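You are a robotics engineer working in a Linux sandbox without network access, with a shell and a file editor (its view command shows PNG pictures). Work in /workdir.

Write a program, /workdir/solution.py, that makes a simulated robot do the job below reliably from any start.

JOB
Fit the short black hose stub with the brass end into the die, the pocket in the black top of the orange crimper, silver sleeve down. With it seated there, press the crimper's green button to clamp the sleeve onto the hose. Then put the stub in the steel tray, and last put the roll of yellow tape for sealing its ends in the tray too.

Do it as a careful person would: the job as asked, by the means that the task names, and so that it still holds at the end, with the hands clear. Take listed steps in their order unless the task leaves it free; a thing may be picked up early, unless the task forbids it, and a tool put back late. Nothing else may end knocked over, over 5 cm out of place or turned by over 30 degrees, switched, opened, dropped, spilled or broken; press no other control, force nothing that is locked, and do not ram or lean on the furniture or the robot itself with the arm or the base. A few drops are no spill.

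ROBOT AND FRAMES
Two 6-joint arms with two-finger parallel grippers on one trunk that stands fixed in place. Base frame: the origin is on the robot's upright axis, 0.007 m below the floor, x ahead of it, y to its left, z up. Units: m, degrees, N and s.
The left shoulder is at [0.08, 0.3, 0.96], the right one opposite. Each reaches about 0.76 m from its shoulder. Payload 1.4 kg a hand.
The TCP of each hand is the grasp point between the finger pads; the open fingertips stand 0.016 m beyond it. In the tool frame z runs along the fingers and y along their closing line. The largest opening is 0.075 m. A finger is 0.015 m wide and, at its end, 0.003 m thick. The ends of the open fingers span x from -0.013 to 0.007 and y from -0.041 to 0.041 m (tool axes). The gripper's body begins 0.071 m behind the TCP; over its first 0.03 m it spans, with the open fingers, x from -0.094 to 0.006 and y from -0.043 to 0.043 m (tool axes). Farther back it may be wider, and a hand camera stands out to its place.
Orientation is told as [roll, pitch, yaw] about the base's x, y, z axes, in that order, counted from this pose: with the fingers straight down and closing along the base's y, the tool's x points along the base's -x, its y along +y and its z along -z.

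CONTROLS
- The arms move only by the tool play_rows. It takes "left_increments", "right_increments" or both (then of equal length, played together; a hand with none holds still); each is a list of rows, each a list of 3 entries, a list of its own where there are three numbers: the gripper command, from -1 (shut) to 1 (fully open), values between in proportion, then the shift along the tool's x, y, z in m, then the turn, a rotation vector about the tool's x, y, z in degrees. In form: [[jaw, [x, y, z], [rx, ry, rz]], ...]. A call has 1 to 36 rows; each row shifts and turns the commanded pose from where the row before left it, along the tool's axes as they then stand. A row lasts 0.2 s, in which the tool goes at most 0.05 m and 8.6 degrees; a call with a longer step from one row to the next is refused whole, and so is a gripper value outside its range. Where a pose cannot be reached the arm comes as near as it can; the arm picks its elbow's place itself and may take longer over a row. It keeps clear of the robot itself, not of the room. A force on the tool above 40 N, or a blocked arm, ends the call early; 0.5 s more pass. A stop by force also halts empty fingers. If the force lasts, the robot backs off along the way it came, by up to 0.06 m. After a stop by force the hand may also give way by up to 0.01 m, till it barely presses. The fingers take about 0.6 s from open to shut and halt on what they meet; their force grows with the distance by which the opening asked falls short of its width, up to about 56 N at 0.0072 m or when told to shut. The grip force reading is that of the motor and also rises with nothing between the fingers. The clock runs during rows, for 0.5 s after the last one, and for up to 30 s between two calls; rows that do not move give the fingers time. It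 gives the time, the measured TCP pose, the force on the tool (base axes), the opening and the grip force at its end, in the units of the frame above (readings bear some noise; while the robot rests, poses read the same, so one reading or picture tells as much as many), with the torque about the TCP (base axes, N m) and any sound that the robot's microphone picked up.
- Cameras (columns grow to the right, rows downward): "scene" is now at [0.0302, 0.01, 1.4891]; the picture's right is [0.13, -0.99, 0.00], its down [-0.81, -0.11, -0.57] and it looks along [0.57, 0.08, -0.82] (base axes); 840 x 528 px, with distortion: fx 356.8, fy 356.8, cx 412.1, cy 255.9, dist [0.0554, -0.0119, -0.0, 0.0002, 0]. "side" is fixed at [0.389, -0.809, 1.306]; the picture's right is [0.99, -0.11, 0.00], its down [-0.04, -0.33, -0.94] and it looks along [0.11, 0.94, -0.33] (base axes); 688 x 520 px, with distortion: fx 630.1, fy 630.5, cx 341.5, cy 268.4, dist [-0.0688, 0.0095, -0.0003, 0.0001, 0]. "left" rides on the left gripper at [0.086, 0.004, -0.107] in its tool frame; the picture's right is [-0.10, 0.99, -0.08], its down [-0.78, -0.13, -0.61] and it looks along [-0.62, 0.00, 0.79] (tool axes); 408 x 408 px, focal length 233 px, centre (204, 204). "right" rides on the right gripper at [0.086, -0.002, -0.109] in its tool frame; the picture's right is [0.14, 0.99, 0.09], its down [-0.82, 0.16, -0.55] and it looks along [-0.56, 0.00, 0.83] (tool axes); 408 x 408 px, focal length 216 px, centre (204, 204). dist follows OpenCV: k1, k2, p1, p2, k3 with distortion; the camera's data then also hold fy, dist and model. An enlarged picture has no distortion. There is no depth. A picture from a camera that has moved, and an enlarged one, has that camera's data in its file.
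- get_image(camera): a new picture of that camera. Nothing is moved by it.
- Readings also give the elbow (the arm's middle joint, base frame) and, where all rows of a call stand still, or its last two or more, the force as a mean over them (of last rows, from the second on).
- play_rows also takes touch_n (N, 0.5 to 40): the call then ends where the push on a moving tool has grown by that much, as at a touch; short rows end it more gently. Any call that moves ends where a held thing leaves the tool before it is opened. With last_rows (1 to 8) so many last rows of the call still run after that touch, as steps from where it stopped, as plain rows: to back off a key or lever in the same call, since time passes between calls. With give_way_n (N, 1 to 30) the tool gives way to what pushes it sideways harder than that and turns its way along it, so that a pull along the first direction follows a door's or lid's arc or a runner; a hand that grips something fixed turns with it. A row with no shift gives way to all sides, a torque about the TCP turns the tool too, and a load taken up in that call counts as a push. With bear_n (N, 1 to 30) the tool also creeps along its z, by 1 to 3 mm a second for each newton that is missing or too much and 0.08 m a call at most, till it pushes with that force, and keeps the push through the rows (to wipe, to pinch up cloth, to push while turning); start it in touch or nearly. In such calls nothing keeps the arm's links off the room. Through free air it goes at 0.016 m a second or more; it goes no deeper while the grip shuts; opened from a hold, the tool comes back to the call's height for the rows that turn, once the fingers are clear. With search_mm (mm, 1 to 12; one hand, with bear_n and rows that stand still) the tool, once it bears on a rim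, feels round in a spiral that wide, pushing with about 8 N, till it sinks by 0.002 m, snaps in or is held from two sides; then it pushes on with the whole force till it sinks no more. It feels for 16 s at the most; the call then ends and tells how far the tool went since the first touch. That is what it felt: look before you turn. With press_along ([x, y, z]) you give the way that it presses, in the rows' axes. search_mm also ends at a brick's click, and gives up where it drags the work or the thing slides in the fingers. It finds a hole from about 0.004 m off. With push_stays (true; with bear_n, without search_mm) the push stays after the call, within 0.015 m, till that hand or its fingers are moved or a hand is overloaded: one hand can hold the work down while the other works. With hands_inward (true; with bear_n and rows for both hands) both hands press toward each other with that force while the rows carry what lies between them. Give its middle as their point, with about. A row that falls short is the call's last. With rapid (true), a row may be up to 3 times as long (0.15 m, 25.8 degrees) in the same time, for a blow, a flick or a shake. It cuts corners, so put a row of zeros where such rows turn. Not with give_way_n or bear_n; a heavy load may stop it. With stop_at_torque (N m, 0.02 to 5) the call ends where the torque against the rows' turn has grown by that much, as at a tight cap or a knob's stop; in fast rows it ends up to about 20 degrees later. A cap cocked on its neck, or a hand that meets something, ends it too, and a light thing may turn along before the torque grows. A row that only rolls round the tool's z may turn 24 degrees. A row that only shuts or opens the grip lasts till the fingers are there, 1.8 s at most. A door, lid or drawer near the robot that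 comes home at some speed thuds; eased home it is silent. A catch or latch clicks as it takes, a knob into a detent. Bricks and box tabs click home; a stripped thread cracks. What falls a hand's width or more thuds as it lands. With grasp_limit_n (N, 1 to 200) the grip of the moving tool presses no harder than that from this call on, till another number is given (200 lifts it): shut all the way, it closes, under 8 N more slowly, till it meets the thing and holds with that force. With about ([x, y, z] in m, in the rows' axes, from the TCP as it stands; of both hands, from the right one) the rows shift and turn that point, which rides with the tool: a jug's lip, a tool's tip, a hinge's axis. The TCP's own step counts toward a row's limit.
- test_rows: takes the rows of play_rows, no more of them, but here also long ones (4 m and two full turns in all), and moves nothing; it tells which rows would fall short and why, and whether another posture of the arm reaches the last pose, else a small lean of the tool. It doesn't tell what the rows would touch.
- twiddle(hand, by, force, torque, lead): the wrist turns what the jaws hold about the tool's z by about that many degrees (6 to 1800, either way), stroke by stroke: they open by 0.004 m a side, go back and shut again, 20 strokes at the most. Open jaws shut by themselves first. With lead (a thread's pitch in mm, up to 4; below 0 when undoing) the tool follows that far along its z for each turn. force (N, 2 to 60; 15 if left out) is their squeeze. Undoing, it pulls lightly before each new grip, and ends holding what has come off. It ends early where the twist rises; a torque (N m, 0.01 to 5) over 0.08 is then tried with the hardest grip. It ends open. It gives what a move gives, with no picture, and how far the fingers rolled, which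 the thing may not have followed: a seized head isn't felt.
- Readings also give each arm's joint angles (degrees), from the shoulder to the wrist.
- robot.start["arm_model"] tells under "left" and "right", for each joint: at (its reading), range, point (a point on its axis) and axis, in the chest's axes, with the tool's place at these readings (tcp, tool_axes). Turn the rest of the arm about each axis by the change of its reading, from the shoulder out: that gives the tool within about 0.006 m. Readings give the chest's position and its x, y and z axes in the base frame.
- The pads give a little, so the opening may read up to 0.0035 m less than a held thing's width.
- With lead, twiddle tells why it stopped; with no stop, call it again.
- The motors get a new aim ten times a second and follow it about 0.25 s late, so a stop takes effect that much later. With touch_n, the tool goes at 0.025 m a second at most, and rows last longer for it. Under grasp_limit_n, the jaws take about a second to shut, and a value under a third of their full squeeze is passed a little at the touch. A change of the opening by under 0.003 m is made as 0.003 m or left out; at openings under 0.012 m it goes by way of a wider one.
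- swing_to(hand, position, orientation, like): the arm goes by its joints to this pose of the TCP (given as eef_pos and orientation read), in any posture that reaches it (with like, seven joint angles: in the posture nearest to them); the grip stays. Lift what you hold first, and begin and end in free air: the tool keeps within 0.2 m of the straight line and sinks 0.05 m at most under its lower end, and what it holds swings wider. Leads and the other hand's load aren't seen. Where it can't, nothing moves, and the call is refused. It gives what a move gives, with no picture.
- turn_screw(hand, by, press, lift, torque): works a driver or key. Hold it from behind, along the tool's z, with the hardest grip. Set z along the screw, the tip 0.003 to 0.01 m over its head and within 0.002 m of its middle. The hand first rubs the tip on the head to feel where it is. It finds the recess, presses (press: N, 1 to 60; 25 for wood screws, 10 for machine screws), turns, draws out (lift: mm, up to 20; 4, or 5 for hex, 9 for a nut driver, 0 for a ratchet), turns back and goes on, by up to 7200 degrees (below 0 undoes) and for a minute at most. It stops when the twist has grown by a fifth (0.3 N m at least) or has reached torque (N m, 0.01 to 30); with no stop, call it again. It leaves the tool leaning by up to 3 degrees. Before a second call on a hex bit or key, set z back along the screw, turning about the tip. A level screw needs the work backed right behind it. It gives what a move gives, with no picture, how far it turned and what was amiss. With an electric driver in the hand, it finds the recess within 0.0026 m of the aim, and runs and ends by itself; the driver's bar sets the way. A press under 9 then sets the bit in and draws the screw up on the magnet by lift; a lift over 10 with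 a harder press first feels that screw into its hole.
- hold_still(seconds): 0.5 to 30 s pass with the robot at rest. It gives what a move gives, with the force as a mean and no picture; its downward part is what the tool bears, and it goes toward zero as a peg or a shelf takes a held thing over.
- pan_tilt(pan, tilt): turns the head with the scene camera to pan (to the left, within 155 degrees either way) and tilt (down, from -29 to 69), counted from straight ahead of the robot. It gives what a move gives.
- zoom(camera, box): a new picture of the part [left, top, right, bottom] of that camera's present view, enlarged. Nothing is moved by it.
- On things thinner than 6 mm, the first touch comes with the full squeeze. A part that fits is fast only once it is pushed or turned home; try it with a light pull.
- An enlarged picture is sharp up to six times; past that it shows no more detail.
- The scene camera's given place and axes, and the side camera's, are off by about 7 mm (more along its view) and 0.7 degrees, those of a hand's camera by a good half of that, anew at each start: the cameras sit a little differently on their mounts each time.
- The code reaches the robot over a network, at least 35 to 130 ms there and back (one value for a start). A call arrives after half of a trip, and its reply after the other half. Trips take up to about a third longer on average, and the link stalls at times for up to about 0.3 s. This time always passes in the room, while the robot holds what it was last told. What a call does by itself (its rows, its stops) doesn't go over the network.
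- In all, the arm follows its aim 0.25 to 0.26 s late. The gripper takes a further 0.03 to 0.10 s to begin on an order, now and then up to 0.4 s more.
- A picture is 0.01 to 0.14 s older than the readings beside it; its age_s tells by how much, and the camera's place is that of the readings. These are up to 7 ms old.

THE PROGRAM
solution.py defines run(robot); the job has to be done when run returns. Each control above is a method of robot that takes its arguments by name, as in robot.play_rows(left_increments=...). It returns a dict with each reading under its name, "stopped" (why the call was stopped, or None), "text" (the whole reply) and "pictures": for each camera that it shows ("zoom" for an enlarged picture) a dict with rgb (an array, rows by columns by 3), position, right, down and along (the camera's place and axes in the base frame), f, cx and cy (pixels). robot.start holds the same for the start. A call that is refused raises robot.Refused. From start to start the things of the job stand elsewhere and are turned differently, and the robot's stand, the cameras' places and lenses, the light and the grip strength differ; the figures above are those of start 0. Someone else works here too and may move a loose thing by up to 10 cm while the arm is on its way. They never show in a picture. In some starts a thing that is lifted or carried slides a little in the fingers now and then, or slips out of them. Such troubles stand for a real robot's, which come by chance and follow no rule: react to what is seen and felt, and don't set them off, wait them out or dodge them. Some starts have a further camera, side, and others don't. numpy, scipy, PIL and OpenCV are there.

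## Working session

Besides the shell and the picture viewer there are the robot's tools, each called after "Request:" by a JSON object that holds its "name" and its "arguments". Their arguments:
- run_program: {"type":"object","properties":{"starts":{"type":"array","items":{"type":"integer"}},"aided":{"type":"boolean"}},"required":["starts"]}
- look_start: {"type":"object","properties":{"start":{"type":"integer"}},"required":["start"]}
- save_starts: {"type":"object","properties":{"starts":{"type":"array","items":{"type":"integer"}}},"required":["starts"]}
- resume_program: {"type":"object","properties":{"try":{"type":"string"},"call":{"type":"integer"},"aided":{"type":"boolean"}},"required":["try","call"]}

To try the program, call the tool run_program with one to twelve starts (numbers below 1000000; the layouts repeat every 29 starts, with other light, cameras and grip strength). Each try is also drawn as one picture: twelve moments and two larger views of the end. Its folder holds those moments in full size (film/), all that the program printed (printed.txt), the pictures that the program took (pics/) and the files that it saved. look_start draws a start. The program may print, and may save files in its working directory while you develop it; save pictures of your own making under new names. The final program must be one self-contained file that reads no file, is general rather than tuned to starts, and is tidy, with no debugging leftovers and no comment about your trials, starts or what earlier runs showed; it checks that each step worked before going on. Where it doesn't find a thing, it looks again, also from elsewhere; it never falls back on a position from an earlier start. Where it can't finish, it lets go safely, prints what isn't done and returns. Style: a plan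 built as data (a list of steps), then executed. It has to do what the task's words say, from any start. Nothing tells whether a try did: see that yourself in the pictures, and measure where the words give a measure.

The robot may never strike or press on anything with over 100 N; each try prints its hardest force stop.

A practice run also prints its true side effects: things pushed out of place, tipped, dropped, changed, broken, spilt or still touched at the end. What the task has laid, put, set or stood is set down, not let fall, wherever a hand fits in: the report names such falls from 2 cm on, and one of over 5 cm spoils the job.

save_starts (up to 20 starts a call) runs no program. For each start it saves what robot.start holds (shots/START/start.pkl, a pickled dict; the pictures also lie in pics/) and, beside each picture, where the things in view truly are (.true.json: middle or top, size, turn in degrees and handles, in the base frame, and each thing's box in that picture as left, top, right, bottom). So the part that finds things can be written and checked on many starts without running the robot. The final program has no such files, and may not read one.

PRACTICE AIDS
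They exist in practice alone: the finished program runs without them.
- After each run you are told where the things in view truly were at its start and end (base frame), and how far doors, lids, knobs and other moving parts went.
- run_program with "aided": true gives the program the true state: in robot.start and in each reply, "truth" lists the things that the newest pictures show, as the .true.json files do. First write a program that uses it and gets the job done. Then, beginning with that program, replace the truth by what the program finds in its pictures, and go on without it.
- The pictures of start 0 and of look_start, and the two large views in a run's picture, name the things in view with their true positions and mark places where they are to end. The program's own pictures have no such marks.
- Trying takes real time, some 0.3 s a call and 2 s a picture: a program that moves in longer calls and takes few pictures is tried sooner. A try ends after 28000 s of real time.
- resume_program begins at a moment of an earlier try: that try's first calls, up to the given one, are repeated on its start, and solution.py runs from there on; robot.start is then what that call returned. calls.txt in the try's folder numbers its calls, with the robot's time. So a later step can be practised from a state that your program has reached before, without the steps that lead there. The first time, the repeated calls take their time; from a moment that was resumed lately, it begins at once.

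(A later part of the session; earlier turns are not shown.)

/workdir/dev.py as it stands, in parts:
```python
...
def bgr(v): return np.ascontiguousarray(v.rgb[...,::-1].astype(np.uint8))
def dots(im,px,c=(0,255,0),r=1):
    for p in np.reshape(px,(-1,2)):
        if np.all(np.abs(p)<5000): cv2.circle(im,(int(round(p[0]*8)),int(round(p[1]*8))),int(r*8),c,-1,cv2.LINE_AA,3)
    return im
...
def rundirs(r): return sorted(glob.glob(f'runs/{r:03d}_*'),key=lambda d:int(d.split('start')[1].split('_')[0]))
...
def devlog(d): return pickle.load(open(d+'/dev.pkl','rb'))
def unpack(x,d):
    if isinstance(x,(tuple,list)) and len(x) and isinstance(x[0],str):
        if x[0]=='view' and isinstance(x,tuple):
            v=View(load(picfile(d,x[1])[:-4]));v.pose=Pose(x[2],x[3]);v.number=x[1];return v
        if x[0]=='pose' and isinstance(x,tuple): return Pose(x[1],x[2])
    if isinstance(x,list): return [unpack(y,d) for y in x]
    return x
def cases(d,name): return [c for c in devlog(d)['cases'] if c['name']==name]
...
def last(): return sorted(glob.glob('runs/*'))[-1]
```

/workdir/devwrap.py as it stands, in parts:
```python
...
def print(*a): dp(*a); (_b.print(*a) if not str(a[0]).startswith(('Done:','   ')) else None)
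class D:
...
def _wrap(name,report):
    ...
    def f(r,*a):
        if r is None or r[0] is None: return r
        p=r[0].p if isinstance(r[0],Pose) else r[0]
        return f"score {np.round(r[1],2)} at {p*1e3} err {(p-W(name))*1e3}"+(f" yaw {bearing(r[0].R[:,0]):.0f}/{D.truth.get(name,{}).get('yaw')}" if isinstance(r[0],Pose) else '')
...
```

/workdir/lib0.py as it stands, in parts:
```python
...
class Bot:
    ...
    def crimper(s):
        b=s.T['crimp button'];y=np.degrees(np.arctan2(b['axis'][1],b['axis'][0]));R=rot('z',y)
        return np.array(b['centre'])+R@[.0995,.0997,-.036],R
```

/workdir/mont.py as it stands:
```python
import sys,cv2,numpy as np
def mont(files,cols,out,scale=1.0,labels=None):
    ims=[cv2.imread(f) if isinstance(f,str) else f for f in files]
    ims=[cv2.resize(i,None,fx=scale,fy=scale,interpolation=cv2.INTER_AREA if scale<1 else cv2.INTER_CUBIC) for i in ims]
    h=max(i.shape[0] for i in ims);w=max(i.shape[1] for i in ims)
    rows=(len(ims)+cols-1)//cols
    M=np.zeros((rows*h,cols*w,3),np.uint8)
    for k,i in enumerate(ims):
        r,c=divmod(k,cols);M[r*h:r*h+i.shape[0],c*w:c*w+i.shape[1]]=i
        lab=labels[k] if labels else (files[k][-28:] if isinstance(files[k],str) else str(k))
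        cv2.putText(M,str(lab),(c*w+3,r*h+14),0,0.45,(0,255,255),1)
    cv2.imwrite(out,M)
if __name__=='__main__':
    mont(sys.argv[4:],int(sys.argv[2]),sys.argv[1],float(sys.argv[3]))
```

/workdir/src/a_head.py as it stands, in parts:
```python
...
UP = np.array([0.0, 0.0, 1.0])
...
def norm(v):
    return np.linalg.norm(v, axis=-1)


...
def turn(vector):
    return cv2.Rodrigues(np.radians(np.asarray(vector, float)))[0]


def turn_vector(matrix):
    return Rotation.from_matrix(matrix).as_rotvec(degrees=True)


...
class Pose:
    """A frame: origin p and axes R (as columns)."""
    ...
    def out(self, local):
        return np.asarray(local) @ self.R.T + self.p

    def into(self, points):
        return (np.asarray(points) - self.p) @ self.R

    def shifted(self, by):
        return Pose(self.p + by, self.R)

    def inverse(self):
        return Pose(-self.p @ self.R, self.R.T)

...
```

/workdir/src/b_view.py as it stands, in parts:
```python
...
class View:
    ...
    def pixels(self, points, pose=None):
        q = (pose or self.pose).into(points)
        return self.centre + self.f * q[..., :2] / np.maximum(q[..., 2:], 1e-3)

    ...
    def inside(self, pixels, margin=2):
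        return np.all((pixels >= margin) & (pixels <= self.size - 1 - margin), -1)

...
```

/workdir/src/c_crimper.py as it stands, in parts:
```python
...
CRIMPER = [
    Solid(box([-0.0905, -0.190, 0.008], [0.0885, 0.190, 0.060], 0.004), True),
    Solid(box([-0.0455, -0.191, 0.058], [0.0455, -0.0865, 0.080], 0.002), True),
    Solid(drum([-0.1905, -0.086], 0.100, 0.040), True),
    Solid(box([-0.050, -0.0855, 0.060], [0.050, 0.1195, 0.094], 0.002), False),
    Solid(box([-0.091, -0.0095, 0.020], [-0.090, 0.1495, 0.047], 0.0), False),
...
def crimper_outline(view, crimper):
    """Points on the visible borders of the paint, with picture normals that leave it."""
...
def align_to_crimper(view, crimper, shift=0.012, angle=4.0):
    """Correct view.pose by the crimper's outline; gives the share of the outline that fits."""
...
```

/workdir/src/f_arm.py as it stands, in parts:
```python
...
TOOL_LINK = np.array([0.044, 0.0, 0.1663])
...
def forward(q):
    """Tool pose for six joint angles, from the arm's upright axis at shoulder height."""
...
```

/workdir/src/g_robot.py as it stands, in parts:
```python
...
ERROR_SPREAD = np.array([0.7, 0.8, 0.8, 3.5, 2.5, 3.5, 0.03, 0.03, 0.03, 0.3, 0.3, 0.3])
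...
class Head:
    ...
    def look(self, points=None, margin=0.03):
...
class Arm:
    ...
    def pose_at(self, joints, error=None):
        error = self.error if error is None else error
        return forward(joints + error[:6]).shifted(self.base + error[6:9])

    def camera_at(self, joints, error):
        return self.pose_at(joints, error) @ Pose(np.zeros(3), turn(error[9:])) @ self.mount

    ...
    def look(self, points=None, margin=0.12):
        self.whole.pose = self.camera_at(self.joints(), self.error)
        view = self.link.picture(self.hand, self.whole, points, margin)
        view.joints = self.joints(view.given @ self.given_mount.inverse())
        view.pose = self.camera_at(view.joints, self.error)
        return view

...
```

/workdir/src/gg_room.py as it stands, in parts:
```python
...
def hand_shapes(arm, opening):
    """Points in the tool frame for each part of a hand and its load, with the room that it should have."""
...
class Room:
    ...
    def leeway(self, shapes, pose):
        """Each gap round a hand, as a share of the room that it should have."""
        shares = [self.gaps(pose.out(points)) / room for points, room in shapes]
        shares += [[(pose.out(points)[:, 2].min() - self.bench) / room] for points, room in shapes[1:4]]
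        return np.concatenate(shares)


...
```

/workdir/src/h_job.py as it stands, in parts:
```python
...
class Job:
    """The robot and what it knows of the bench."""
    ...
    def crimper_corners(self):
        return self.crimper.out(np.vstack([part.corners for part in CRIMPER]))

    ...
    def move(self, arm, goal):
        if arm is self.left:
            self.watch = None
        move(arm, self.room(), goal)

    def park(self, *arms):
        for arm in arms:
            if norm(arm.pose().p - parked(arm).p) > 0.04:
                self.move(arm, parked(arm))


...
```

```bash
cd /workdir && cat mk.sh devwrap.py ed.py dev.py e6.py; ls runs | tail -30
```

```text
#!/bin/sh
cd /workdir; cat src/*.py $1 devwrap.py > solution.py && python3 -m py_compile solution.py && wc -l solution.py


# ======================= development wrapper (not part of the final program)
import pickle, time as _time, traceback as _tb
np.set_printoptions(precision=1, suppress=True, linewidth=200)
import builtins as _b
_out=open('dev.txt','w')
def dp(*a): _b.print(*a,file=_out,flush=True)
def print(*a): dp(*a); (_b.print(*a) if not str(a[0]).startswith(('Done:','   ')) else None)
class D:
    log=[]; n=0; depth=0; truth={}; job=None; cases=[]; robot=None
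def _strip(r): return {k:v for k,v in r.items() if k!='pictures'}
_call=Link.call
def _logcall(self,control,**a):
    try: r=_call(self,control,**a)
    except Trouble as e: print('REFUSED',e); raise
    D.n+=1
    for p in (r.get('pictures') or {}).values(): p['number']=D.n
    for t in r.get('truth') or []: D.truth[t['name']]=t
    D.log.append((D.n,control,a,_strip(r)))
    tx=r.get('text','')
    if r.get('stopped') or 'out of reach' in tx: print(f'   !! call {D.n} {control}:',r.get('stopped'),tx.split('time_s')[0][:300].replace('\n',' '))
    for line in tx.split('\n'):
        if 'sound' in line.lower() or 'heard' in line.lower(): print(f'   ~~ call {D.n}',line[:200])
    return r
Link.call=_logcall
_vinit=View.__init__
def _vi(self,p): _vinit(self,p); self.number=p.get('number',0)
View.__init__=_vi
_jinit=Job.__init__
def _ji(self,robot):
    _jinit(self,robot); D.job=self
    for t in robot.start.get('truth') or []: D.truth[t['name']]=t
    D.first=dict(D.truth)
Job.__init__=_ji
def _tc():
    T=D.first if 'crimp button' in D.first else D.truth
    if 'crimp button' not in T: return None
    if 'crimp button' not in D.first: D.first=dict(D.truth)
    b=T['crimp button'];y=bearing(b['axis'])
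    if 'crimper jaw' in T: y=(y+bearing(np.array(T['crimper jaw']['centre'])-b['centre'])-bearing([.0995,.0653]))/2
    R=rot('z',y);P=Pose(np.array(b['centre'])+R@[.0995,.0997,-.036],R)
    d=D.truth.get('crimper die')
    if d and 'top' in d: P.p[:2]=d['top'][:2]
    return P
def W(name):
    c=_tc()
    if c is None or name not in D.truth or D.job.crimper is None: return np.full(3,np.nan)
    return D.job.crimper.out(c.into(D.truth[name].get('centre',D.truth[name].get('top',[np.nan]*3))))
def _pack(x):
    if isinstance(x,View): return ('view',x.number,x.pose.p,x.pose.R)
    if isinstance(x,Pose): return ('pose',x.p,x.R)
    if isinstance(x,(list,tuple)): return [_pack(y) for y in x]
    return x
def _wrap(name,report):
    if name not in globals(): return
    f=globals()[name]
    def g(*a,**k):
        if D.depth: return f(*a,**k)
        before=_pack(a);t=_time.process_time();D.depth=1
        try: r=f(*a,**k)
        finally: D.depth=0
        t=_time.process_time()-t
        D.cases.append(dict(name=name,args=before,kw=k,result=_pack(r),n=D.n,crimper=_pack(D.job.crimper),truth={n:(W(n),dict(D.truth[n])) for n in D.truth}))
        print(f'   [{D.n}] {name} {t:.1f}s',report(r,*a));return r
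    globals()[name]=g
STUB,TRAY,TAPE='hydraulic hose stub','parts tray','electrical tape roll'
def _rs(r,*a):
    if r is None: return None
    s=r[0] if isinstance(r,tuple) else r
    if s is None: return r
    return f"score {np.round(r[1],2).tolist() if isinstance(r,tuple) else ''} foot {D.job.crimper.into(s.p)*1e3} lean {lean_of(s):.1f} (true {D.truth.get(STUB,{}).get('tilt')}) err {(along_stub(s,.075)-W(STUB))*1e3}"
def _rt(name):
    def f(r,*a):
        if r is None or r[0] is None: return r
        p=r[0].p if isinstance(r[0],Pose) else r[0]
        return f"score {np.round(r[1],2)} at {p*1e3} err {(p-W(name))*1e3}"+(f" yaw {bearing(r[0].R[:,0]):.0f}/{D.truth.get(name,{}).get('yaw')}" if isinstance(r[0],Pose) else '')
    return f
_wrap('fit_mount',lambda r,v,o:f'{r[1]:.2f} {(r[0].p-v.pose.p)*1e3}')
_wrap('align_to_crimper',lambda r,*a:f'{r:.2f}')
_wrap('fit_stub',_rs);_wrap('find_stub',_rs);_wrap('stub_likenesses',lambda r,*a:len(r));_wrap('jaw_travel',lambda r,*a:f"{r*1e3:.1f} true {D.truth.get('crimper jaw',{}).get('now')} tip {(D.job.crimper.into(D.job.right.pose().out(SHUT_TIP))-BUTTON_FACE)*1e3} F {D.job.link.state['right_force']}");_wrap('find_drill_press',lambda r,*a:r and (r[0]*1e3,r[1]*1e3))
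for _n in('find_tray','fit_tray'): _wrap(_n,_rt(TRAY))
for _n in('find_tape','fit_tape'): _wrap(_n,_rt(TAPE))
def _rp(r,arm,room,opening,*a):
    if r is None: return None
    z=r.R[:,2]
    return f"{arm.hand} pitch {np.degrees(np.arccos(-z[2])):.0f} q {arm.solve(r)[0]} reach {arm.spare_reach(r)*1e3:.0f} leeway {np.sort(room.leeway(hand_shapes(arm,opening),r))[:3]}"
_cp=choose_pose
def choose_pose(*a):
    t=_time.process_time();r=_cp(*a);print(f'   [{D.n}] choose_pose {_time.process_time()-t:.1f}s',_rp(r,*a));return r
_lg=let_go
def let_go(arm,*a):
    n=TAPE if arm.load_shape is TAPE_SHAPE else STUB
    print(f'   [{D.n}] let_go lag',(arm.pose().p-arm.aimed().p)*1e3,'F',D.job.link.state[arm.hand+'_force'],'true height',(W(n)[2]-D.job.bench)*1e3,'tilt',D.truth.get(n,{}).get('tilt'));p=W(n);_lg(arm,*a);print('     moved',(W(n)-p)*1e3)
_gr=Arm.grip
def _grip(self,o,*a):
    lag=(self.pose().p-self.aimed().p)*1e3;r=_gr(self,o,*a)
    if o==0: print(f'   [{D.n}] grip {r} lag',lag)
    return r
Arm.grip=_grip
_run=run
def run(robot):
    D.robot=robot
    try: _run(robot)
    finally:
        pickle.dump(dict(log=D.log,cases=D.cases,start=_strip(robot.start)),open('dev.pkl','wb'))
        print('calls',D.n,'time',D.job.link.state['time_s'])
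import glob
def rep(old,new,n=1):
    hits=[f for f in sorted(glob.glob('/workdir/src/*.py')) if old in open(f).read()]
    assert len(hits)==1,(len(hits),old)
    s=open(hits[0]).read();assert n==0 or s.count(old)==n,(s.count(old),old)
    open(hits[0],'w').write(s.replace(old,new))
def repdef(name,new):
    """replace a top-level def/class"""
    import re
    for f in sorted(glob.glob('/workdir/src/*.py')):
        s=open(f).read();m=re.search(r'^(def|class) '+name+r'\b.*?(?=^\n\n\S|\Z)',s,re.S|re.M)
        if m:
            new=new.strip('\n')
            s=s[:m.start()]+new+'\n'+s[m.end():] if new else s[:m.start()]+s[m.end():].lstrip('\n')
            open(f,'w').write(s.rstrip('\n')+'\n');return
    raise KeyError(name)
import glob,pickle,json,sys,time
for _f in sorted(glob.glob('/workdir/src/*.py')): exec(compile(open(_f).read(),_f,'exec'))
from mont import mont
np.set_printoptions(precision=4,suppress=True,linewidth=170)
def load(f):
    p={k:(np.array(v) if isinstance(v,list) else v) for k,v in json.load(open(f+'.json')).items()};p['rgb']=cv2.imread(f+'.png')[...,::-1].copy();return p
def truth(s):
    T={}
    for f in glob.glob(f'shots/{s%29}/pics/*.true.json'):
        for x in json.load(open(f))['things']: T[x['name']]=x
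    return T
def true_crimper(s):
    T=truth(s);b=T['crimp button'];y=bearing(b['axis'])
    if 'crimper jaw' in T: y=(y+bearing(np.array(T['crimper jaw']['centre'])-b['centre'])-bearing([.0995,.0653]))/2
    R=rot('z',y);return Pose(np.array(b['centre'])+R@[.0995,.0997,-.036],R)
def logs(r): return pickle.load(open(sorted(glob.glob(f'runs/{r:03d}_*/log.pkl'))[-1],'rb'))
def bgr(v): return np.ascontiguousarray(v.rgb[...,::-1].astype(np.uint8))
def dots(im,px,c=(0,255,0),r=1):
    for p in np.reshape(px,(-1,2)):
        if np.all(np.abs(p)<5000): cv2.circle(im,(int(round(p[0]*8)),int(round(p[1]*8))),int(r*8),c,-1,cv2.LINE_AA,3)
    return im
def readpose(st,h): return Pose(st[h+'_eef_pos'],Rotation.from_euler('xyz',st[h+'_orientation'],degrees=True).as_matrix()@FINGERS_DOWN)
def alllogs(r):
    for f in sorted(glob.glob(f'runs/{r:03d}_*/log.pkl')): yield int(f.split('start')[1].split('/')[0].split('_')[0]),pickle.load(open(f,'rb'))

def rundirs(r): return sorted(glob.glob(f'runs/{r:03d}_*'),key=lambda d:int(d.split('start')[1].split('_')[0]))
import functools
@functools.lru_cache(64)
def devlog(d): return pickle.load(open(d+'/dev.pkl','rb'))
def unpack(x,d):
    if isinstance(x,(tuple,list)) and len(x) and isinstance(x[0],str):
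        if x[0]=='view' and isinstance(x,tuple):
            v=View(load(picfile(d,x[1])[:-4]));v.pose=Pose(x[2],x[3]);v.number=x[1];return v
        if x[0]=='pose' and isinstance(x,tuple): return Pose(x[1],x[2])
    if isinstance(x,list): return [unpack(y,d) for y in x]
    return x
def cases(d,name): return [c for c in devlog(d)['cases'] if c['name']==name]
def snaps(runs,tag):
    for r in runs:
        for d in rundirs(r):
            for c in cases(d,'snap'):
                if c['args'][0]==tag: yield d,unpack(c['args'][1],d),unpack(c['crimper'],d),c['truth']
STUB,TRAY,TAPE='hydraulic hose stub','parts tray','electrical tape roll'

def picfile(d,n):
    N=[e[0] for e in devlog(d)['log'] if e[1] in('zoom','get_image')]
    F=sorted((f for f in glob.glob(d+'/pics/*.png') if '/000_' not in f),key=lambda f:int(f.split('/')[-1].split('_')[0]))
    return F[N.index(n)]
def draw_stub(im,v,s,c=(0,255,0)):
    side=unit(np.cross(s.R[:,2],v.pose.p-s.p))
    L=[(0,SLEEVE_RADIUS),(SLEEVE_END,SLEEVE_RADIUS),(SLEEVE_END,HOSE_RADIUS),(BRASS_START,HOSE_RADIUS),(BRASS_START,BRASS_RADIUS),(STUB_LENGTH,BRASS_RADIUS)]
    P=[along_stub(s,l)+side*r for l,r in L]+[along_stub(s,l)-side*r for l,r in L[::-1]]
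    cv2.polylines(im,[(np.clip(v.pixels(np.array(P)),-3000,3000)*8).astype(np.int32)],True,c,1,cv2.LINE_AA,3);dots(im,v.pixels(along_stub(s,.14)),(0,0,255),2);return im
def sq(im):
    return im if im.shape[1]<500 else cv2.resize(im[:,156:684],(408,408),interpolation=cv2.INTER_AREA)
def showcases(d,name,ns=None,draw=True):
    A=[]
    for c in cases(d,name):
        if ns and c['n'] not in ns: continue
        a=unpack(c['args'],d);r=unpack(c['result'],d)
        for v in (a[0] if isinstance(a[0],list) else [x for x in a if isinstance(x,View)]):
            im=bgr(v)
            if draw and 'stub' in name: draw_stub(im,v,r[0])
            if draw and 'tape' in name and r[0]: dots(im,v.pixels(r[0].out(TAPE_SHAPE)))
            if draw and 'tray' in name: cv2.polylines(im,[v.pixels(r[0].out(square(UP*TRAY_RIM,np.r_[TRAY_HALF,0]))).astype(np.int32)],True,(0,255,0),1)
            im=sq(im);cv2.putText(im,str(c['n']),(360,14),0,.45,(0,255,255));A.append(im)
    return A
def last(): return sorted(glob.glob('runs/*'))[-1]

def snap(*a): return 0
def run(robot):
    _wrap('snap',lambda *a:'')
    job=Job(robot)
    for f in(check_hand_cameras,find_crimper,calibrate_arms,survey_bench,pick_up_stub,seat_stub): print('   ==',f.__name__);f(job)
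    a=job.right;g=plan_press(job,a);n=job.crimper.R[:,0]
    job.move(a,g.shifted(-.05*n));a.grip(0);a.settle()
    v=a.look();print('   ',align_to_crimper(v,job.crimper,.006,1.5),(job.crimper.into(v.pose.p)-job.crimper.into(a.camera_at(a.joints(),a.error).p))*1e3)
    pts=job.crimper.out([[-.11,-.19,0],[.05,.03,.1],[-.11,0,0]])
    def rep(tag,pic=True):
        s=job.link.state
        print('   ',tag,s['time_s'],'tip',(job.crimper.into(a.pose().out(TIP))-BUTTON_FACE)*1e3,'F',s['right_force'],'dq',a.joints(a.command)-a.joints(),'btn',D.truth['crimp button']['now'],'jaw',D.truth['crimper jaw']['now'],job.crimper.into(W(STUB))*1e3,D.truth[STUB].get('tilt'),s['text'].split('time_s')[0][:200].replace('\n',' '),[k for k in s if 'sound' in k])
        if pic: snap(tag,two_views(job,pts))
    rep('ready')
    a.go(g.shifted(-.014*n));rep('near',0)
    for d in(-.006,0,.005,.01,.016):
        a.slide(g.shifted(d*n),.004);rep('press')
        if D.truth['crimp button']['now']>.0035: break
    for k in range(5): job.link.call('hold_still',seconds=.5);rep('hold',k%2==0)
    a.slide(g.shifted(-.05*n));rep('off')
    for k in range(5): job.link.call('hold_still',seconds=.5);rep('after',k==4)
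    print('   ',job.link.state['text'],D.truth[STUB])
005_start3
005_start7
006_start13
006_start2
006_start7
007_start1
007_start6
008_start0
008_start1
008_start2
008_start3
008_start4
008_start5
008_start6
008_start7
008_start8
008_start9
009_start4
010_start10
010_start11
010_start12
010_start13
010_start14
010_start15
010_start16
010_start17
010_start18
011_start4
012_start4
013_start2
```

View /workdir/start0/pics/000_scene.png

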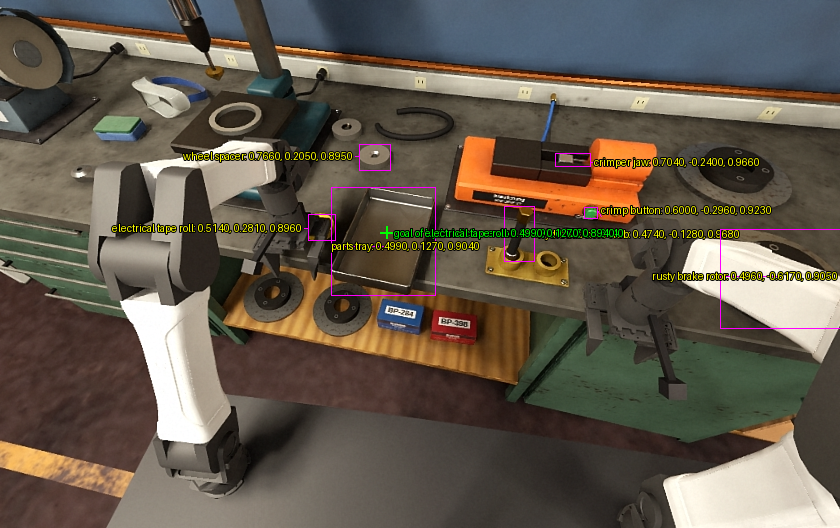

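```bash
cd /workdir && cat runs/013_start2/dev.txt; ls runs/013_start2; ls runs | head -20
```

```text
   [3] fit_mount 0.1s 0.41 [ 8.1 -1.7 -6.6]
   [5] fit_mount 0.1s 0.53 [ 3.2 -4.4  1. ]
   [9] fit_mount 0.1s 0.65 [-0.2 -2.7 -1.3]
Done: check the hands' cameras.
   [14] align_to_crimper 0.0s 0.92
Done: find the crimper.
   [16] align_to_crimper 0.0s 0.85
   [18] align_to_crimper 0.0s 0.96
   [21] align_to_crimper 0.0s 0.88
   [23] align_to_crimper 0.0s 0.95
Done: calibrate the arms.
   [25] find_drill_press 0.1s (array([-195.8,  590.8,    0. ]), array([198.6, 823.3, 150. ]))
   [25] find_tray 0.8s score 0.6399999856948853 at [570.7  59.  868.6] err [ -4.  -0. -17.] yaw 30/-151.0
   [26] find_tape 0.0s score 0.6000000238418579 at [535.  242.2 868.6] err [ 0.1  2.3 -9. ] yaw -0/54.0
   [27] fit_tape 0.1s score [0.8] at [534.  241.1 868.6] err [-0.9  1.2 -9. ] yaw -0/54.0
   [28] stub_likenesses 1.0s 5
   [30] find_stub 0.8s score [0.63, 0.63] foot [-241.7   57.4    5.9] lean 0.9 (true 0) err [-1.4  0.2 -0.1]
Done: find the tray, the tape and the stub.
   [30] choose_pose 0.7s right pitch 79 q [ 13.6  13.4 124.1 -41.2   0.1   4.3] reach 126 leeway [1.  4.6 4.9]
   [33] fit_stub 0.1s score [0.68] foot [-245.8   57.7    5.3] lean 1.7 (true 0) err [-4.6 -0.3 -0.7]
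   [36] grip 0.017 lag [-0.2 -0.5 -0.1]
   [39] fit_stub 0.1s score [0.7] foot [-241.6   56.6   74.8] lean 0.8 (true 1) err [-0.6 -0.6  3.8]
Done: pick up the stub.
   [41] align_to_crimper 0.0s 0.95
   [49] fit_stub 0.2s score [0.41, 0.57] foot [-10.9   1.5 106.3] lean 9.4 (true 7) err [-0.1  0.9 -2.7]
   [53] fit_stub 0.2s score [0.44, 0.56] foot [ -1.   -1.1 120. ] lean 13.2 (true 11) err [-2.   2.4 -1. ]
   [59] fit_stub 0.2s score [0.43, 0.57] foot [ -0.4  -0.4 102.1] lean 10.5 (true 11) err [-1.7  1.3 -0.2]
   [66] fit_stub 0.2s score [0.42, 0.53] foot [-2.6 -1.4 66.9] lean 7.6 (true 7) err [-2.3  2.5  0.3]
   [73] fit_stub 0.2s score [0.45, 0.54] foot [ 1.6  0.1 81.2] lean 10.1 (true 9) err [-2.5  2.9 -1. ]
   [76] fit_stub 0.2s score [0.42, 0.51] foot [-0.2 -0.1 62.8] lean 8.3 (true 8) err [-3.1  2.  -0. ]
   [76] let_go lag [-1.6 -0.3  9.8] F [2.8, 0.4, -0.1] true height 137.0 tilt 8
     moved [ 8.  5. -2.]
   [81] fit_stub 0.2s score [0.47, 0.73] foot [ 0.8  0.5 60.1] lean 4.8 (true 7) err [-13.6   1.8  -1.1]
Done: seat the stub in the die.
   [81] choose_pose 0.5s right pitch 73 q [ -0.8  45.   91.8 -34.   10.4 -67.3] reach 116 leeway [0.9 0.9 1. ]
   [82] grip 0.0 lag [ -0.5   0.1 -10.3]
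   [87] fit_stub 0.2s score [0.64, 0.7] foot [-0.1  1.1 58.9] lean 0.2 (true 0) err [ 0.1 -0.  -1.1]
   ~~ call 89 heard: click
   [91] jaw_travel 0.0s 14.0 true 0.014 tip [2.8 0.  2.2] F [-18.3, 0.1, 4.6]
   [93] jaw_travel 0.0s 14.0 true 0.0142 tip [ 2.8 -0.1  2.2] F [-17.7, 0.0, 4.4]
   [96] fit_stub 0.2s score [0.63, 0.7] foot [ 0.7  5.9 58.7] lean 0.1 (true 0) err [-0.1 -0.2 -1.3]
Done: press the green button.
   [96] choose_pose 0.6s right pitch 87 q [ 7.  67.3 29.5 -8.9  1.6  3.5] reach 5 leeway [0.9 3.  3.1]
   [99] fit_stub 0.1s score [0.63] foot [-1.9  8.6 59.3] lean 1.1 (true 0) err [-2.8  1.  -0.7]
   [103] grip 0.0166 lag [-0.2  0.2 -0.3]
   [109] fit_stub 0.1s score [0.65] foot [  9.1   5.8 133.9] lean 5.6 (true 5) err [ 9.  -1.8 12.5]
Done: take the stub from the die.
   [110] choose_pose 1.1s right pitch 13 q [31.2 57.8 37.7 67.   6.3 97. ] reach 12 leeway [0.5 1.4 2.2]
   [114] fit_stub 0.1s score [0.67] foot [-323.2  356.7   68.1] lean 89.1 (true 90) err [14.7  6.4 14.4]
   [115] find_tray 0.1s score 0.550000011920929 at [572.4  60.  868.6] err [ -2.3   0.9 -17. ] yaw 28/-151.0
   [121] let_go lag [-3.2  3.  26.1] F [-8.1, -5.3, 11.2] true height 34.00000000000003 tilt 106
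     moved [-2. -2.  0.]
Done: lay the stub in the tray.
   [126] find_tray 0.7s score 0.6200000047683716 at [570.8  63.3 868.6] err [ -4.9   0.2 -17. ] yaw 28/-152.0
   [127] stub_likenesses 1.2s 1
   [127] fit_stub 0.1s score [0.55] foot [-302.   367.1   15.3] lean 90.3 (true 106) err [ 14.1   5.3 -19.1]
   [128] stub_likenesses 1.0s 4
   [130] find_stub 0.6s score [0.57, 0.58] foot [-333.7  358.3   62.8] lean 105.4 (true 106) err [-4.8  1.4  8.9]
Could not see that the stub is in the tray: the stub is not in the tray.
   [130] choose_pose 0.7s right pitch 25 q [25.1 59.9 37.3 70.2 26.6 90.3] reach 11 leeway [0.4 1.  1.4]
   [137] fit_stub 0.1s score [0.73] foot [-311.9  357.2   62.3] lean 103.6 (true 106) err [17.4  2.4 10.6]
Could not take the stub from the die: the stub is no longer where it was.
   [139] stub_likenesses 1.0s 5
   [141] find_stub 0.8s score [0.56, 0.41] foot [239.8 647.6  62.6] lean 106.1 (true 106) err [562.7 439.    7.8]
   [144] find_stub 0.8s score [0.56, 0.36] foot [260.9 655.4  52.3] lean 106.5 (true 106) err [582.8 449.   -3. ]
   [151] stub_likenesses 1.0s 5
   [153] find_stub 0.8s score [0.57, 0.4] foot [240.6 646.   63.3] lean 107.1 (true 106) err [562.8 438.9   7.2]
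   [156] find_stub 0.8s score [0.56, 0.35] foot [254.4 653.2  59.2] lean 108.7 (true 106) err [575.9 445.2   1.2]
   [163] stub_likenesses 0.9s 5
   [165] find_stub 0.7s score [0.49, 0.03] foot [  805.6 -1577.6   149.3] lean 100.5 (true 106) err [ 1363.6 -1781.    101.6]
   [168] find_stub 0.8s score [0.35, 0.14] foot [-294.7   95.2  190.5] lean 115.6 (true 106) err [  76.3 -147.9  124.2]
   [175] stub_likenesses 1.1s 5
   [177] find_stub 0.9s score [0.64, 0.37] foot [ 379.8 1784.3   39.3] lean 104.0 (true 106) err [ 545.9 1620.8  -12.8]
   [180] find_stub 0.8s score [0.66, 0.28] foot [ 278.9 1653.9   93. ] lean 105.2 (true 106) err [ 459.4 1480.1   39.4]
   [187] stub_likenesses 1.1s 4
   [189] find_stub 0.7s score [0.41, 0.14] foot [318.7 636.4 -16.2] lean 18.1 (true 106) err [557.1 429.8  21. ]
   [192] find_stub 0.7s score [0.4, 0.05] foot [220.7 608.7  29.3] lean 65.2 (true 106) err [534.3 416.2  26.8]
Could not take the stub from the die: the hose stub is not to be seen.
   [194] stub_likenesses 1.1s 5
   [196] find_stub 0.9s score [0.56, 0.41] foot [239.4 644.2  64.6] lean 107.7 (true 106) err [561.1 438.6   7.8]
   [199] find_stub 0.9s score [0.51, 0.42] foot [240.8 650.7  62.9] lean 108.0 (true 106) err [563.8 438.6   5.6]
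   [206] stub_likenesses 1.0s 6
   [208] find_stub 0.9s score [0.52, 0.43] foot [236.3 633.6  63.1] lean 105.7 (true 106) err [559.  430.3   8.9]
   [208] choose_pose 1.6s None
Could not take the stub from the die: the stub is out of reach.
   [208] choose_pose 1.6s None
Could not take the stub from the die: the stub is out of reach.
   [208] choose_pose 1.7s None
Could not take the stub from the die: the stub is out of reach.
Not done: take the stub from the die; lay the stub in the tray; see that the stub is in the tray; pick up the tape; lay the tape in the tray; see that the tape is in the tray.
calls 208 time 305.7
calls.txt
dev.pkl
dev.txt
film
film.png
pics
printed.txt
solution.py
002_start11
004_start2
005_start1
005_start10
005_start13
005_start2
005_start3
005_start7
006_start13
006_start2
006_start7
007_start1
007_start6
008_start0
008_start1
008_start2
008_start3
008_start4
008_start5
008_start6
```

```bash
cd /workdir && cat > e7.py <<'EOF'

def snap(*a): return 0
def run(robot):
    _wrap('snap',lambda *a:'')
    job=Job(robot)
    for f in(check_hand_cameras,find_crimper,calibrate_arms,survey_bench): f(job)
    dice=np.random.default_rng(3)
    for arm in job.arms:
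        room=job.room();shapes=hand_shapes(arm,.075);C=[]
        lo=np.array([-60 if arm is job.left else -15,-10,30,-60,-45,-105]);hi=np.array([0 if arm is job.left else 42,65,130,80,45,105])
        for _ in range(9000):
            q=dice.uniform(lo,hi);P=arm.pose_at(q)
            if not (.1<P.p[2]-job.bench<.35 and P.p[0]>.3): continue
            cam=arm.camera_at(q,arm.error)
            cs=job.crimper.out(CRIMPER[0].corners)
            if cam.into(cs)[:,2].min()<.08 or arm.whole.inside(arm.whole.pixels(cs,cam),5).mean()<.74: continue
            if room.leeway(shapes,P).min()<3: continue
            if (P.out(-TOOL_LINK)[2]-job.bench)<.24: continue
            C.append(q)
        C=np.array(C);Z=C/(hi-lo);pick=[0]
        for _ in range(15): pick.append(norm(Z[:,None]-Z[pick]).min(1).argmax())
        print('   ',len(C))
        for q in sorted(C[pick].tolist(),key=lambda q:q[5]):
            try: job.move(arm,arm.pose_at(np.array(q)))
            except Trouble as e: print('   ',e);continue
            v=arm.look(job.crimper_corners());s=align_to_crimper(v,job.crimper,.02,4.)
            snap('sight',v,arm.hand,v.joints,s,arm.mount,arm.base,arm.heading.copy(),arm.given_mount)
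        job.park(arm)
EOF
./mk.sh e7.py
```

```text
1789 solution.py
```

Request:
{"name": "run_program", "arguments": {"starts": [2], "aided": true}}

```text
start 2: the program ran to its end; ended at 182 s after 95 calls; force stops 0; side effects: none; picture: runs/014_start2/film.png
truly, at the start (base frame, m): hydraulic hose stub middle [0.58, -0.174, 0.959], turned -86.0 degrees; crimp button middle [0.736, -0.315, 0.914], slid to -0.0 (shut 0.0, open 0.004); parts tray middle [0.579, 0.058, 0.895], turned -151.0 degrees; electrical tape roll middle [0.54, 0.239, 0.887], turned 54.0 degrees; wheel spacer middle [0.751, 0.287, 0.886], turned 134.0 degrees; crimper jaw middle [0.828, -0.239, 0.957], slid to 0.0 (shut 0.0, open 0.018); drill chuck middle [0.686, 0.485, 1.169], turned to 0.0 degrees (shut 0.0, open 360.0)
truly, at the end (base frame, m): hydraulic hose stub middle [0.58, -0.174, 0.959], turned -86.0 degrees; crimp button middle [0.736, -0.315, 0.914], slid to -0.0 (shut 0.0, open 0.004); parts tray middle [0.579, 0.058, 0.895], turned -151.0 degrees; electrical tape roll middle [0.54, 0.239, 0.887], turned 54.0 degrees; drill press switch middle [0.624, 0.478, 1.348], turned to -0.0 degrees (shut 0.0, open 90.0); drill chuck middle [0.686, 0.485, 1.169], turned to 0.0 degrees (shut 0.0, open 360.0)
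truly, parts that move: crimp button slides from 0 (shut) to 4 (open) mm: -0 at the start, -0 to -0 on the way, -0 at the end; crimper jaw slides from 0 (shut) to 18 (open) mm: 0 at the start, 0 to 0 on the way, 0 at the end; drill chuck turns from 0 (shut) to 360 (open) degrees: 0 at the start, 0 to 0 on the way, 0 at the end; drill press switch turns from 0 (shut) to 90 (open) degrees: -0 at the start, -0 to -0 on the way, -0 at the end; drill quill slides from 0 (shut) to 85 (open) mm: -0 at the start, -0 to -0 on the way, -0 at the end; drill feed lever turns from 0 (shut) to 85 (open) degrees: -0 at the start, -0 to -0 on the way, -0 at the end
calls 95 time 182.2
```

```bash
cd /workdir && grep -v snap runs/014_start2/dev.txt | tail -40 | cut -c1-150 | tr '\n' ';' ; cat > cal.py <<'EOF'
exec(open('dev.py').read())
np.set_printoptions(precision=1,suppress=True,linewidth=170)
def sights(runs):
    for r in runs:
        for d in rundirs(r):
            for h in('left','right'):
                S=[]
                for c in cases(d,'snap'):
                    a=c['args']
                    if a[0]=='sight' and a[2]==h and a[4]>.6:
                        S.append(dict(q=a[3],cam=Pose(a[1][2],a[1][3]),score=a[4],mount=Pose(*a[5][1:]),base=a[6],head=a[7],crimper=Pose(*c['crimper'][1:])))
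                yield d,h,S
def cam(s,e,extra=None):
    q=s['q']+e[:6]
    if extra: q=q+extra(s,e[12:])
    return forward(q).shifted(s['base']+e[6:9])@Pose(np.zeros(3),turn(e[9:12]))@s['mount']
def fit(S,spread,extra=None):
    def m(e):
        P=[e/spread]
        for s in S:
            c=cam(s,e,extra);p=s['crimper'].out(UP*.06)
            P+=[(c.into(p)-s['cam'].into(p))/.0015,turn_vector(c.R@s['cam'].R.T)/.4]
        return np.concatenate(P)
    return least_squares(m,np.zeros(len(spread)),x_scale=spread,loss='soft_l1',f_scale=2.5).x
def resid(s,e,extra=None):
    c=cam(s,e,extra);t=s['mount'].inverse()
    return ((c@t).p-(s['cam']@t).p)*1e3,turn_vector(c.R@s['cam'].R.T)
if __name__=='__main__':
  for d,h,S in sights([int(x) for x in sys.argv[1:]]):
    e=fit(S,ERROR_SPREAD);print(d,h,e[:6],e[6:9]*1e3,e[9:])
    for s in S: print(np.round(s['q']).astype(int),round(s['score'],2),*resid(s,e),s['head'])
EOF
python3 cal.py 14
```

```text
   [26] find_tape 0.0s score 0.6000000238418579 at [534.8 242.2 868.6] err [-0.1  2.3 -9.1] yaw -0/54.0;   [27] fit_tape 0.1s score [0.8] at [533.9 241.1 868.6] err [-1.   1.2 -9.1] yaw -0/54.0;   [28] stub_likenesses 1.1s 5;   [30] find_stub 0.9s score [0.63, 0.63] foot [-241.7   57.9    6.2] lean 0.9 (true 0) err [-1.5  0.6  0.2];    616;   [32] align_to_crimper 0.0s 0.25;   [34] align_to_crimper 0.0s 0.39;   [36] align_to_crimper 0.0s 0.95;   [38] align_to_crimper 0.0s 0.41;   !! call 39 play_rows: None ;    the left arm was stopped on its way;   [41] align_to_crimper 0.0s 0.48;   [43] align_to_crimper 0.0s 0.62;   [45] align_to_crimper 0.0s 0.93;   [47] align_to_crimper 0.0s 0.76;   [49] align_to_crimper 0.0s 0.95;   [51] align_to_crimper 0.0s 0.91;   [53] align_to_crimper 0.0s 0.30;   [55] align_to_crimper 0.0s 0.23;   [57]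 align_to_crimper 0.0s 0.86;   [59] align_to_crimper 0.0s 0.91;   [61] align_to_crimper 0.0s 0.93;    476;   [64] align_to_crimper 0.0s 0.72;   [66] align_to_crimper 0.1s 0.41;   [68] align_to_crimper 0.0s 0.45;   [70] align_to_crimper 0.0s 0.79;   [72] align_to_crimper 0.0s 0.95;   [74] align_to_crimper 0.0s 0.50;   [76] align_to_crimper 0.0s 0.75;   [78] align_to_crimper 0.0s 0.78;   [80] align_to_crimper 0.0s 0.65;   [82] align_to_crimper 0.0s 0.75;   [84] align_to_crimper 0.0s 0.67;   [86] align_to_crimper 0.0s 0.96;   [88] align_to_crimper 0.0s 0.50;   [90] align_to_crimper 0.0s 0.43;   [92] align_to_crimper 0.0s 0.94;   [94] align_to_crimper 0.0s 0.21;calls 95 time 182.2;runs/014_start2 left [ 0.2 -0.   0.8 -0.   0.2  1.8] [-2.8 -1.8 -6. ] [ 0.2 -0.4  0.1]
[-25  -5  86  50 -44 -85] 0.95 [2.  0.9 1.4] [-0.2  0.3  0.1] [ 1. -1. -1.  1. -1.  1.]
[-20  18  89  34  16   5] 0.62 [ 3.2 -1.9 -1.8] [-0.1  0.   0.1] [ 1.  -0.9  1.  -1.   1.   1. ]
[ -1  28  48  81 -36  16] 0.93 [-0.9 -0.5  0.8] [-0.   0.2  0.2] [ 1.  1. -1.  1. -1.  1.]
[-53   1  86  78  39  20] 0.76 [2.4 2.4 1.3] [-0.3  0.6 -0.3] [-1. -1.  1. -1.  1. -1.]
[ -3 -10  73  75  -6  75] 0.95 [-0.7  0.   1.4] [0.1 0.3 0.1] [ 1. -1.  1. -1. -1.  1.]
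[-57   3 114  -6  43  80] 0.91 [1.4 2.4 2.1] [-0.6  0.6 -0.1] [-1.  1.  1. -1.  1.  1.]
[-43  50  48  15  38  93] 0.86 [-0.8  1.4  2.4] [-0.5  0.2  0. ] [-1.  1. -1.  1.  1.  1.]
[-12  -5 108  22 -35 101] 0.91 [0.5 1.3 1. ] [-0.2 -0.   0. ] [ 1. -1.  1.  1. -1.  1.]
[-30  26  41  81   0 105] 0.93 [1.8 0.7 1. ] [-0.3  0.3 -0.3] [-1.  1. -1.  1.  1.  1.]
runs/014_start2 right [ 1.   0.8 -0.6  4.7 -2.  -3.9] [11.1  2.6 -8.3] [0.8 0.1 0.2]
[   2    1  123  -38   14 -102] 0.72 [ 0.5 -1.9 -0.1] [-0.1  0.2 -0.1] [-1.  1.  1. -1.  1. -1.]
[ 37  -3 106  57 -43 -56] 0.79 [ 1.1 -0.9  2.3] [0.3 0.5 0.4] [ 1. -1.  1.  1. -1.  1.]
[ 32  33  37  69 -32 -54] 0.95 [-0.3 -5.3  1.5] [ 0.6 -0.1  0.1] [-1.  1. -1.  1.  1.  1.]
[-13  -6  94  59  36   4] 0.75 [-0.3  2.4 -0. ] [-0.2  0.2 -0.2] [-1. -1.  1.  1.  1.  1.]
[  9  18  67  54 -23  19] 0.78 [ 0.3  2.8 -1.8] [-0.3 -0.  -0. ] [ 1.  1. -1. -1. -1.  1.]
[  7  -7 126  -4  26  57] 0.65 [2.4 1.1 4.6] [ 0.2  0.5 -0.4] [-1. -1.  1. -1.  1.  1.]
[-6 49 33 67 19 65] 0.75 [6.6 0.6 4.9] [-0.3 -0.6 -0.3] [-1. -1.  1. -1. -1.  1.]
[22 27 79  4  9 68] 0.67 [-1.8  1.4  4.3] [0.5 0.1 0. ] [ 1.  -0.8  1.  -1.  -1.   1. ]
[ 39   3  77  38 -34  78] 0.96 [-0.8 -1.7  4.5] [0.6 0.4 0. ] [ 1. -1. -1.  1. -1.  1.]
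[-12  24  88  -1  43 103] 0.94 [-0.8 -0.6 -1.4] [-0.2 -0.   0.1] [-1.  1.  1. -1.  1.  1.]
```

```bash
cd /workdir && cat > t.py <<'EOF'
exec(open('dev.py').read())
d=last();A=[]
for c in cases(d,'snap'):
    a=c['args'];v=unpack(a[1],d);cr=unpack(c['crimper'],d)
    if a[4]<.7:
        im=bgr(v);dots(im,v.pixels(crimper_outline(v,cr)[0]));cv2.putText(im,f"{a[2]} {a[4]:.2f}",(5,14),0,.5,(0,255,255));A.append(cv2.resize(im,(300,300)))
while len(A)%5:A.append(A[0]*0)
cv2.imwrite('v/a.png',np.vstack([np.hstack(A[i:i+5]) for i in range(0,len(A),5)]))
print([ (e[3]['text'][:400]) for e in devlog(d)['log'] if e[0]==39])
EOF
python3 t.py; cat mont.py
```

```text
['time_s: 70.2\nleft_eef_pos: [0.4189, -0.1332, 1.0749]\nleft_orientation: [-38.8, -37.5, 41.4]\nleft_force: [3.4, -2.9, 3.4]\nleft_wrist_torque: [0.0, 0.09, -0.02]\nleft_gripper_width: 0.0751\nleft_grasp_force: 0.1\nleft_joint angles: [56.2, 36.2, 0.0, 47.6, 54.2, 123.6, 70.8]\nleft_elbow: [0.1581, 0.1539, 1.1732]\nleft hand out of reach, approached as far as the arm can: row 18 (row 18: the arm would meet ']
import sys,cv2,numpy as np
def mont(files,cols,out,scale=1.0,labels=None):
    ims=[cv2.imread(f) if isinstance(f,str) else f for f in files]
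    ims=[cv2.resize(i,None,fx=scale,fy=scale,interpolation=cv2.INTER_AREA if scale<1 else cv2.INTER_CUBIC) for i in ims]
    h=max(i.shape[0] for i in ims);w=max(i.shape[1] for i in ims)
    rows=(len(ims)+cols-1)//cols
    M=np.zeros((rows*h,cols*w,3),np.uint8)
    for k,i in enumerate(ims):
        r,c=divmod(k,cols);M[r*h:r*h+i.shape[0],c*w:c*w+i.shape[1]]=i
        lab=labels[k] if labels else (files[k][-28:] if isinstance(files[k],str) else str(k))
        cv2.putText(M,str(lab),(c*w+3,r*h+14),0,0.45,(0,255,255),1)
    cv2.imwrite(out,M)
if __name__=='__main__':
    mont(sys.argv[4:],int(sys.argv[2]),sys.argv[1],float(sys.argv[3]))
```

View /workdir/v/a.png

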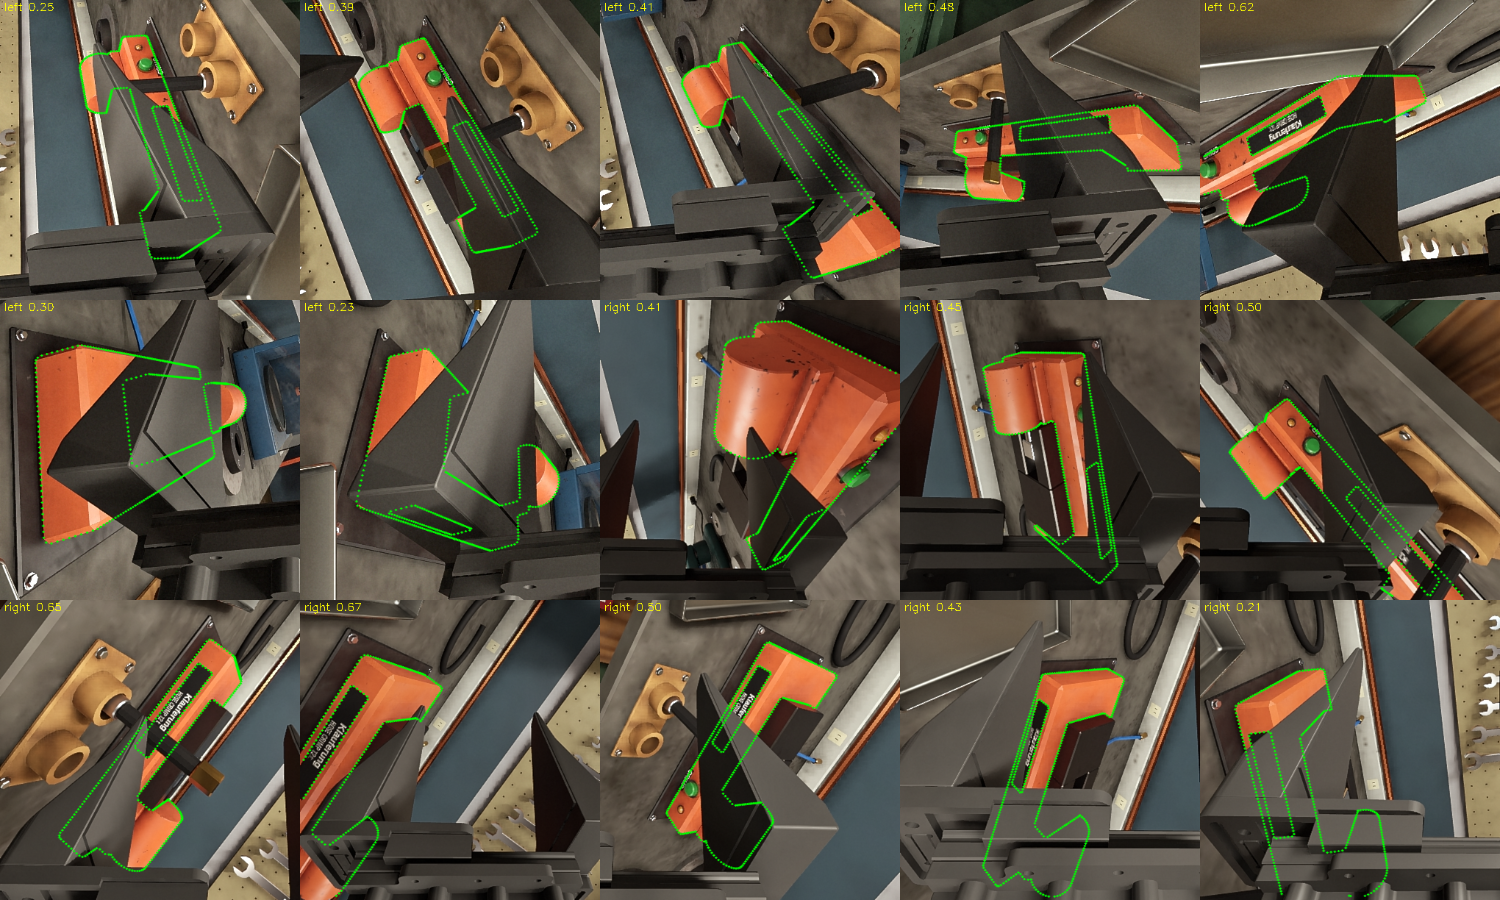

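```bash
cd /workdir && python3 - <<'EOF'
s=open('e7.py').read()
s=s.replace("if room.leeway(shapes,P).min()<3: continue","if (arm.whole.pixels(cs,cam)[:,1]>235).mean()>.13: continue\n            if room.leeway(shapes,P).min()<3: continue").replace("range(9000)","range(40000)")
open('e7.py','w').write(s)
EOF
./mk.sh e7.py
```

```text
1790 solution.py
```

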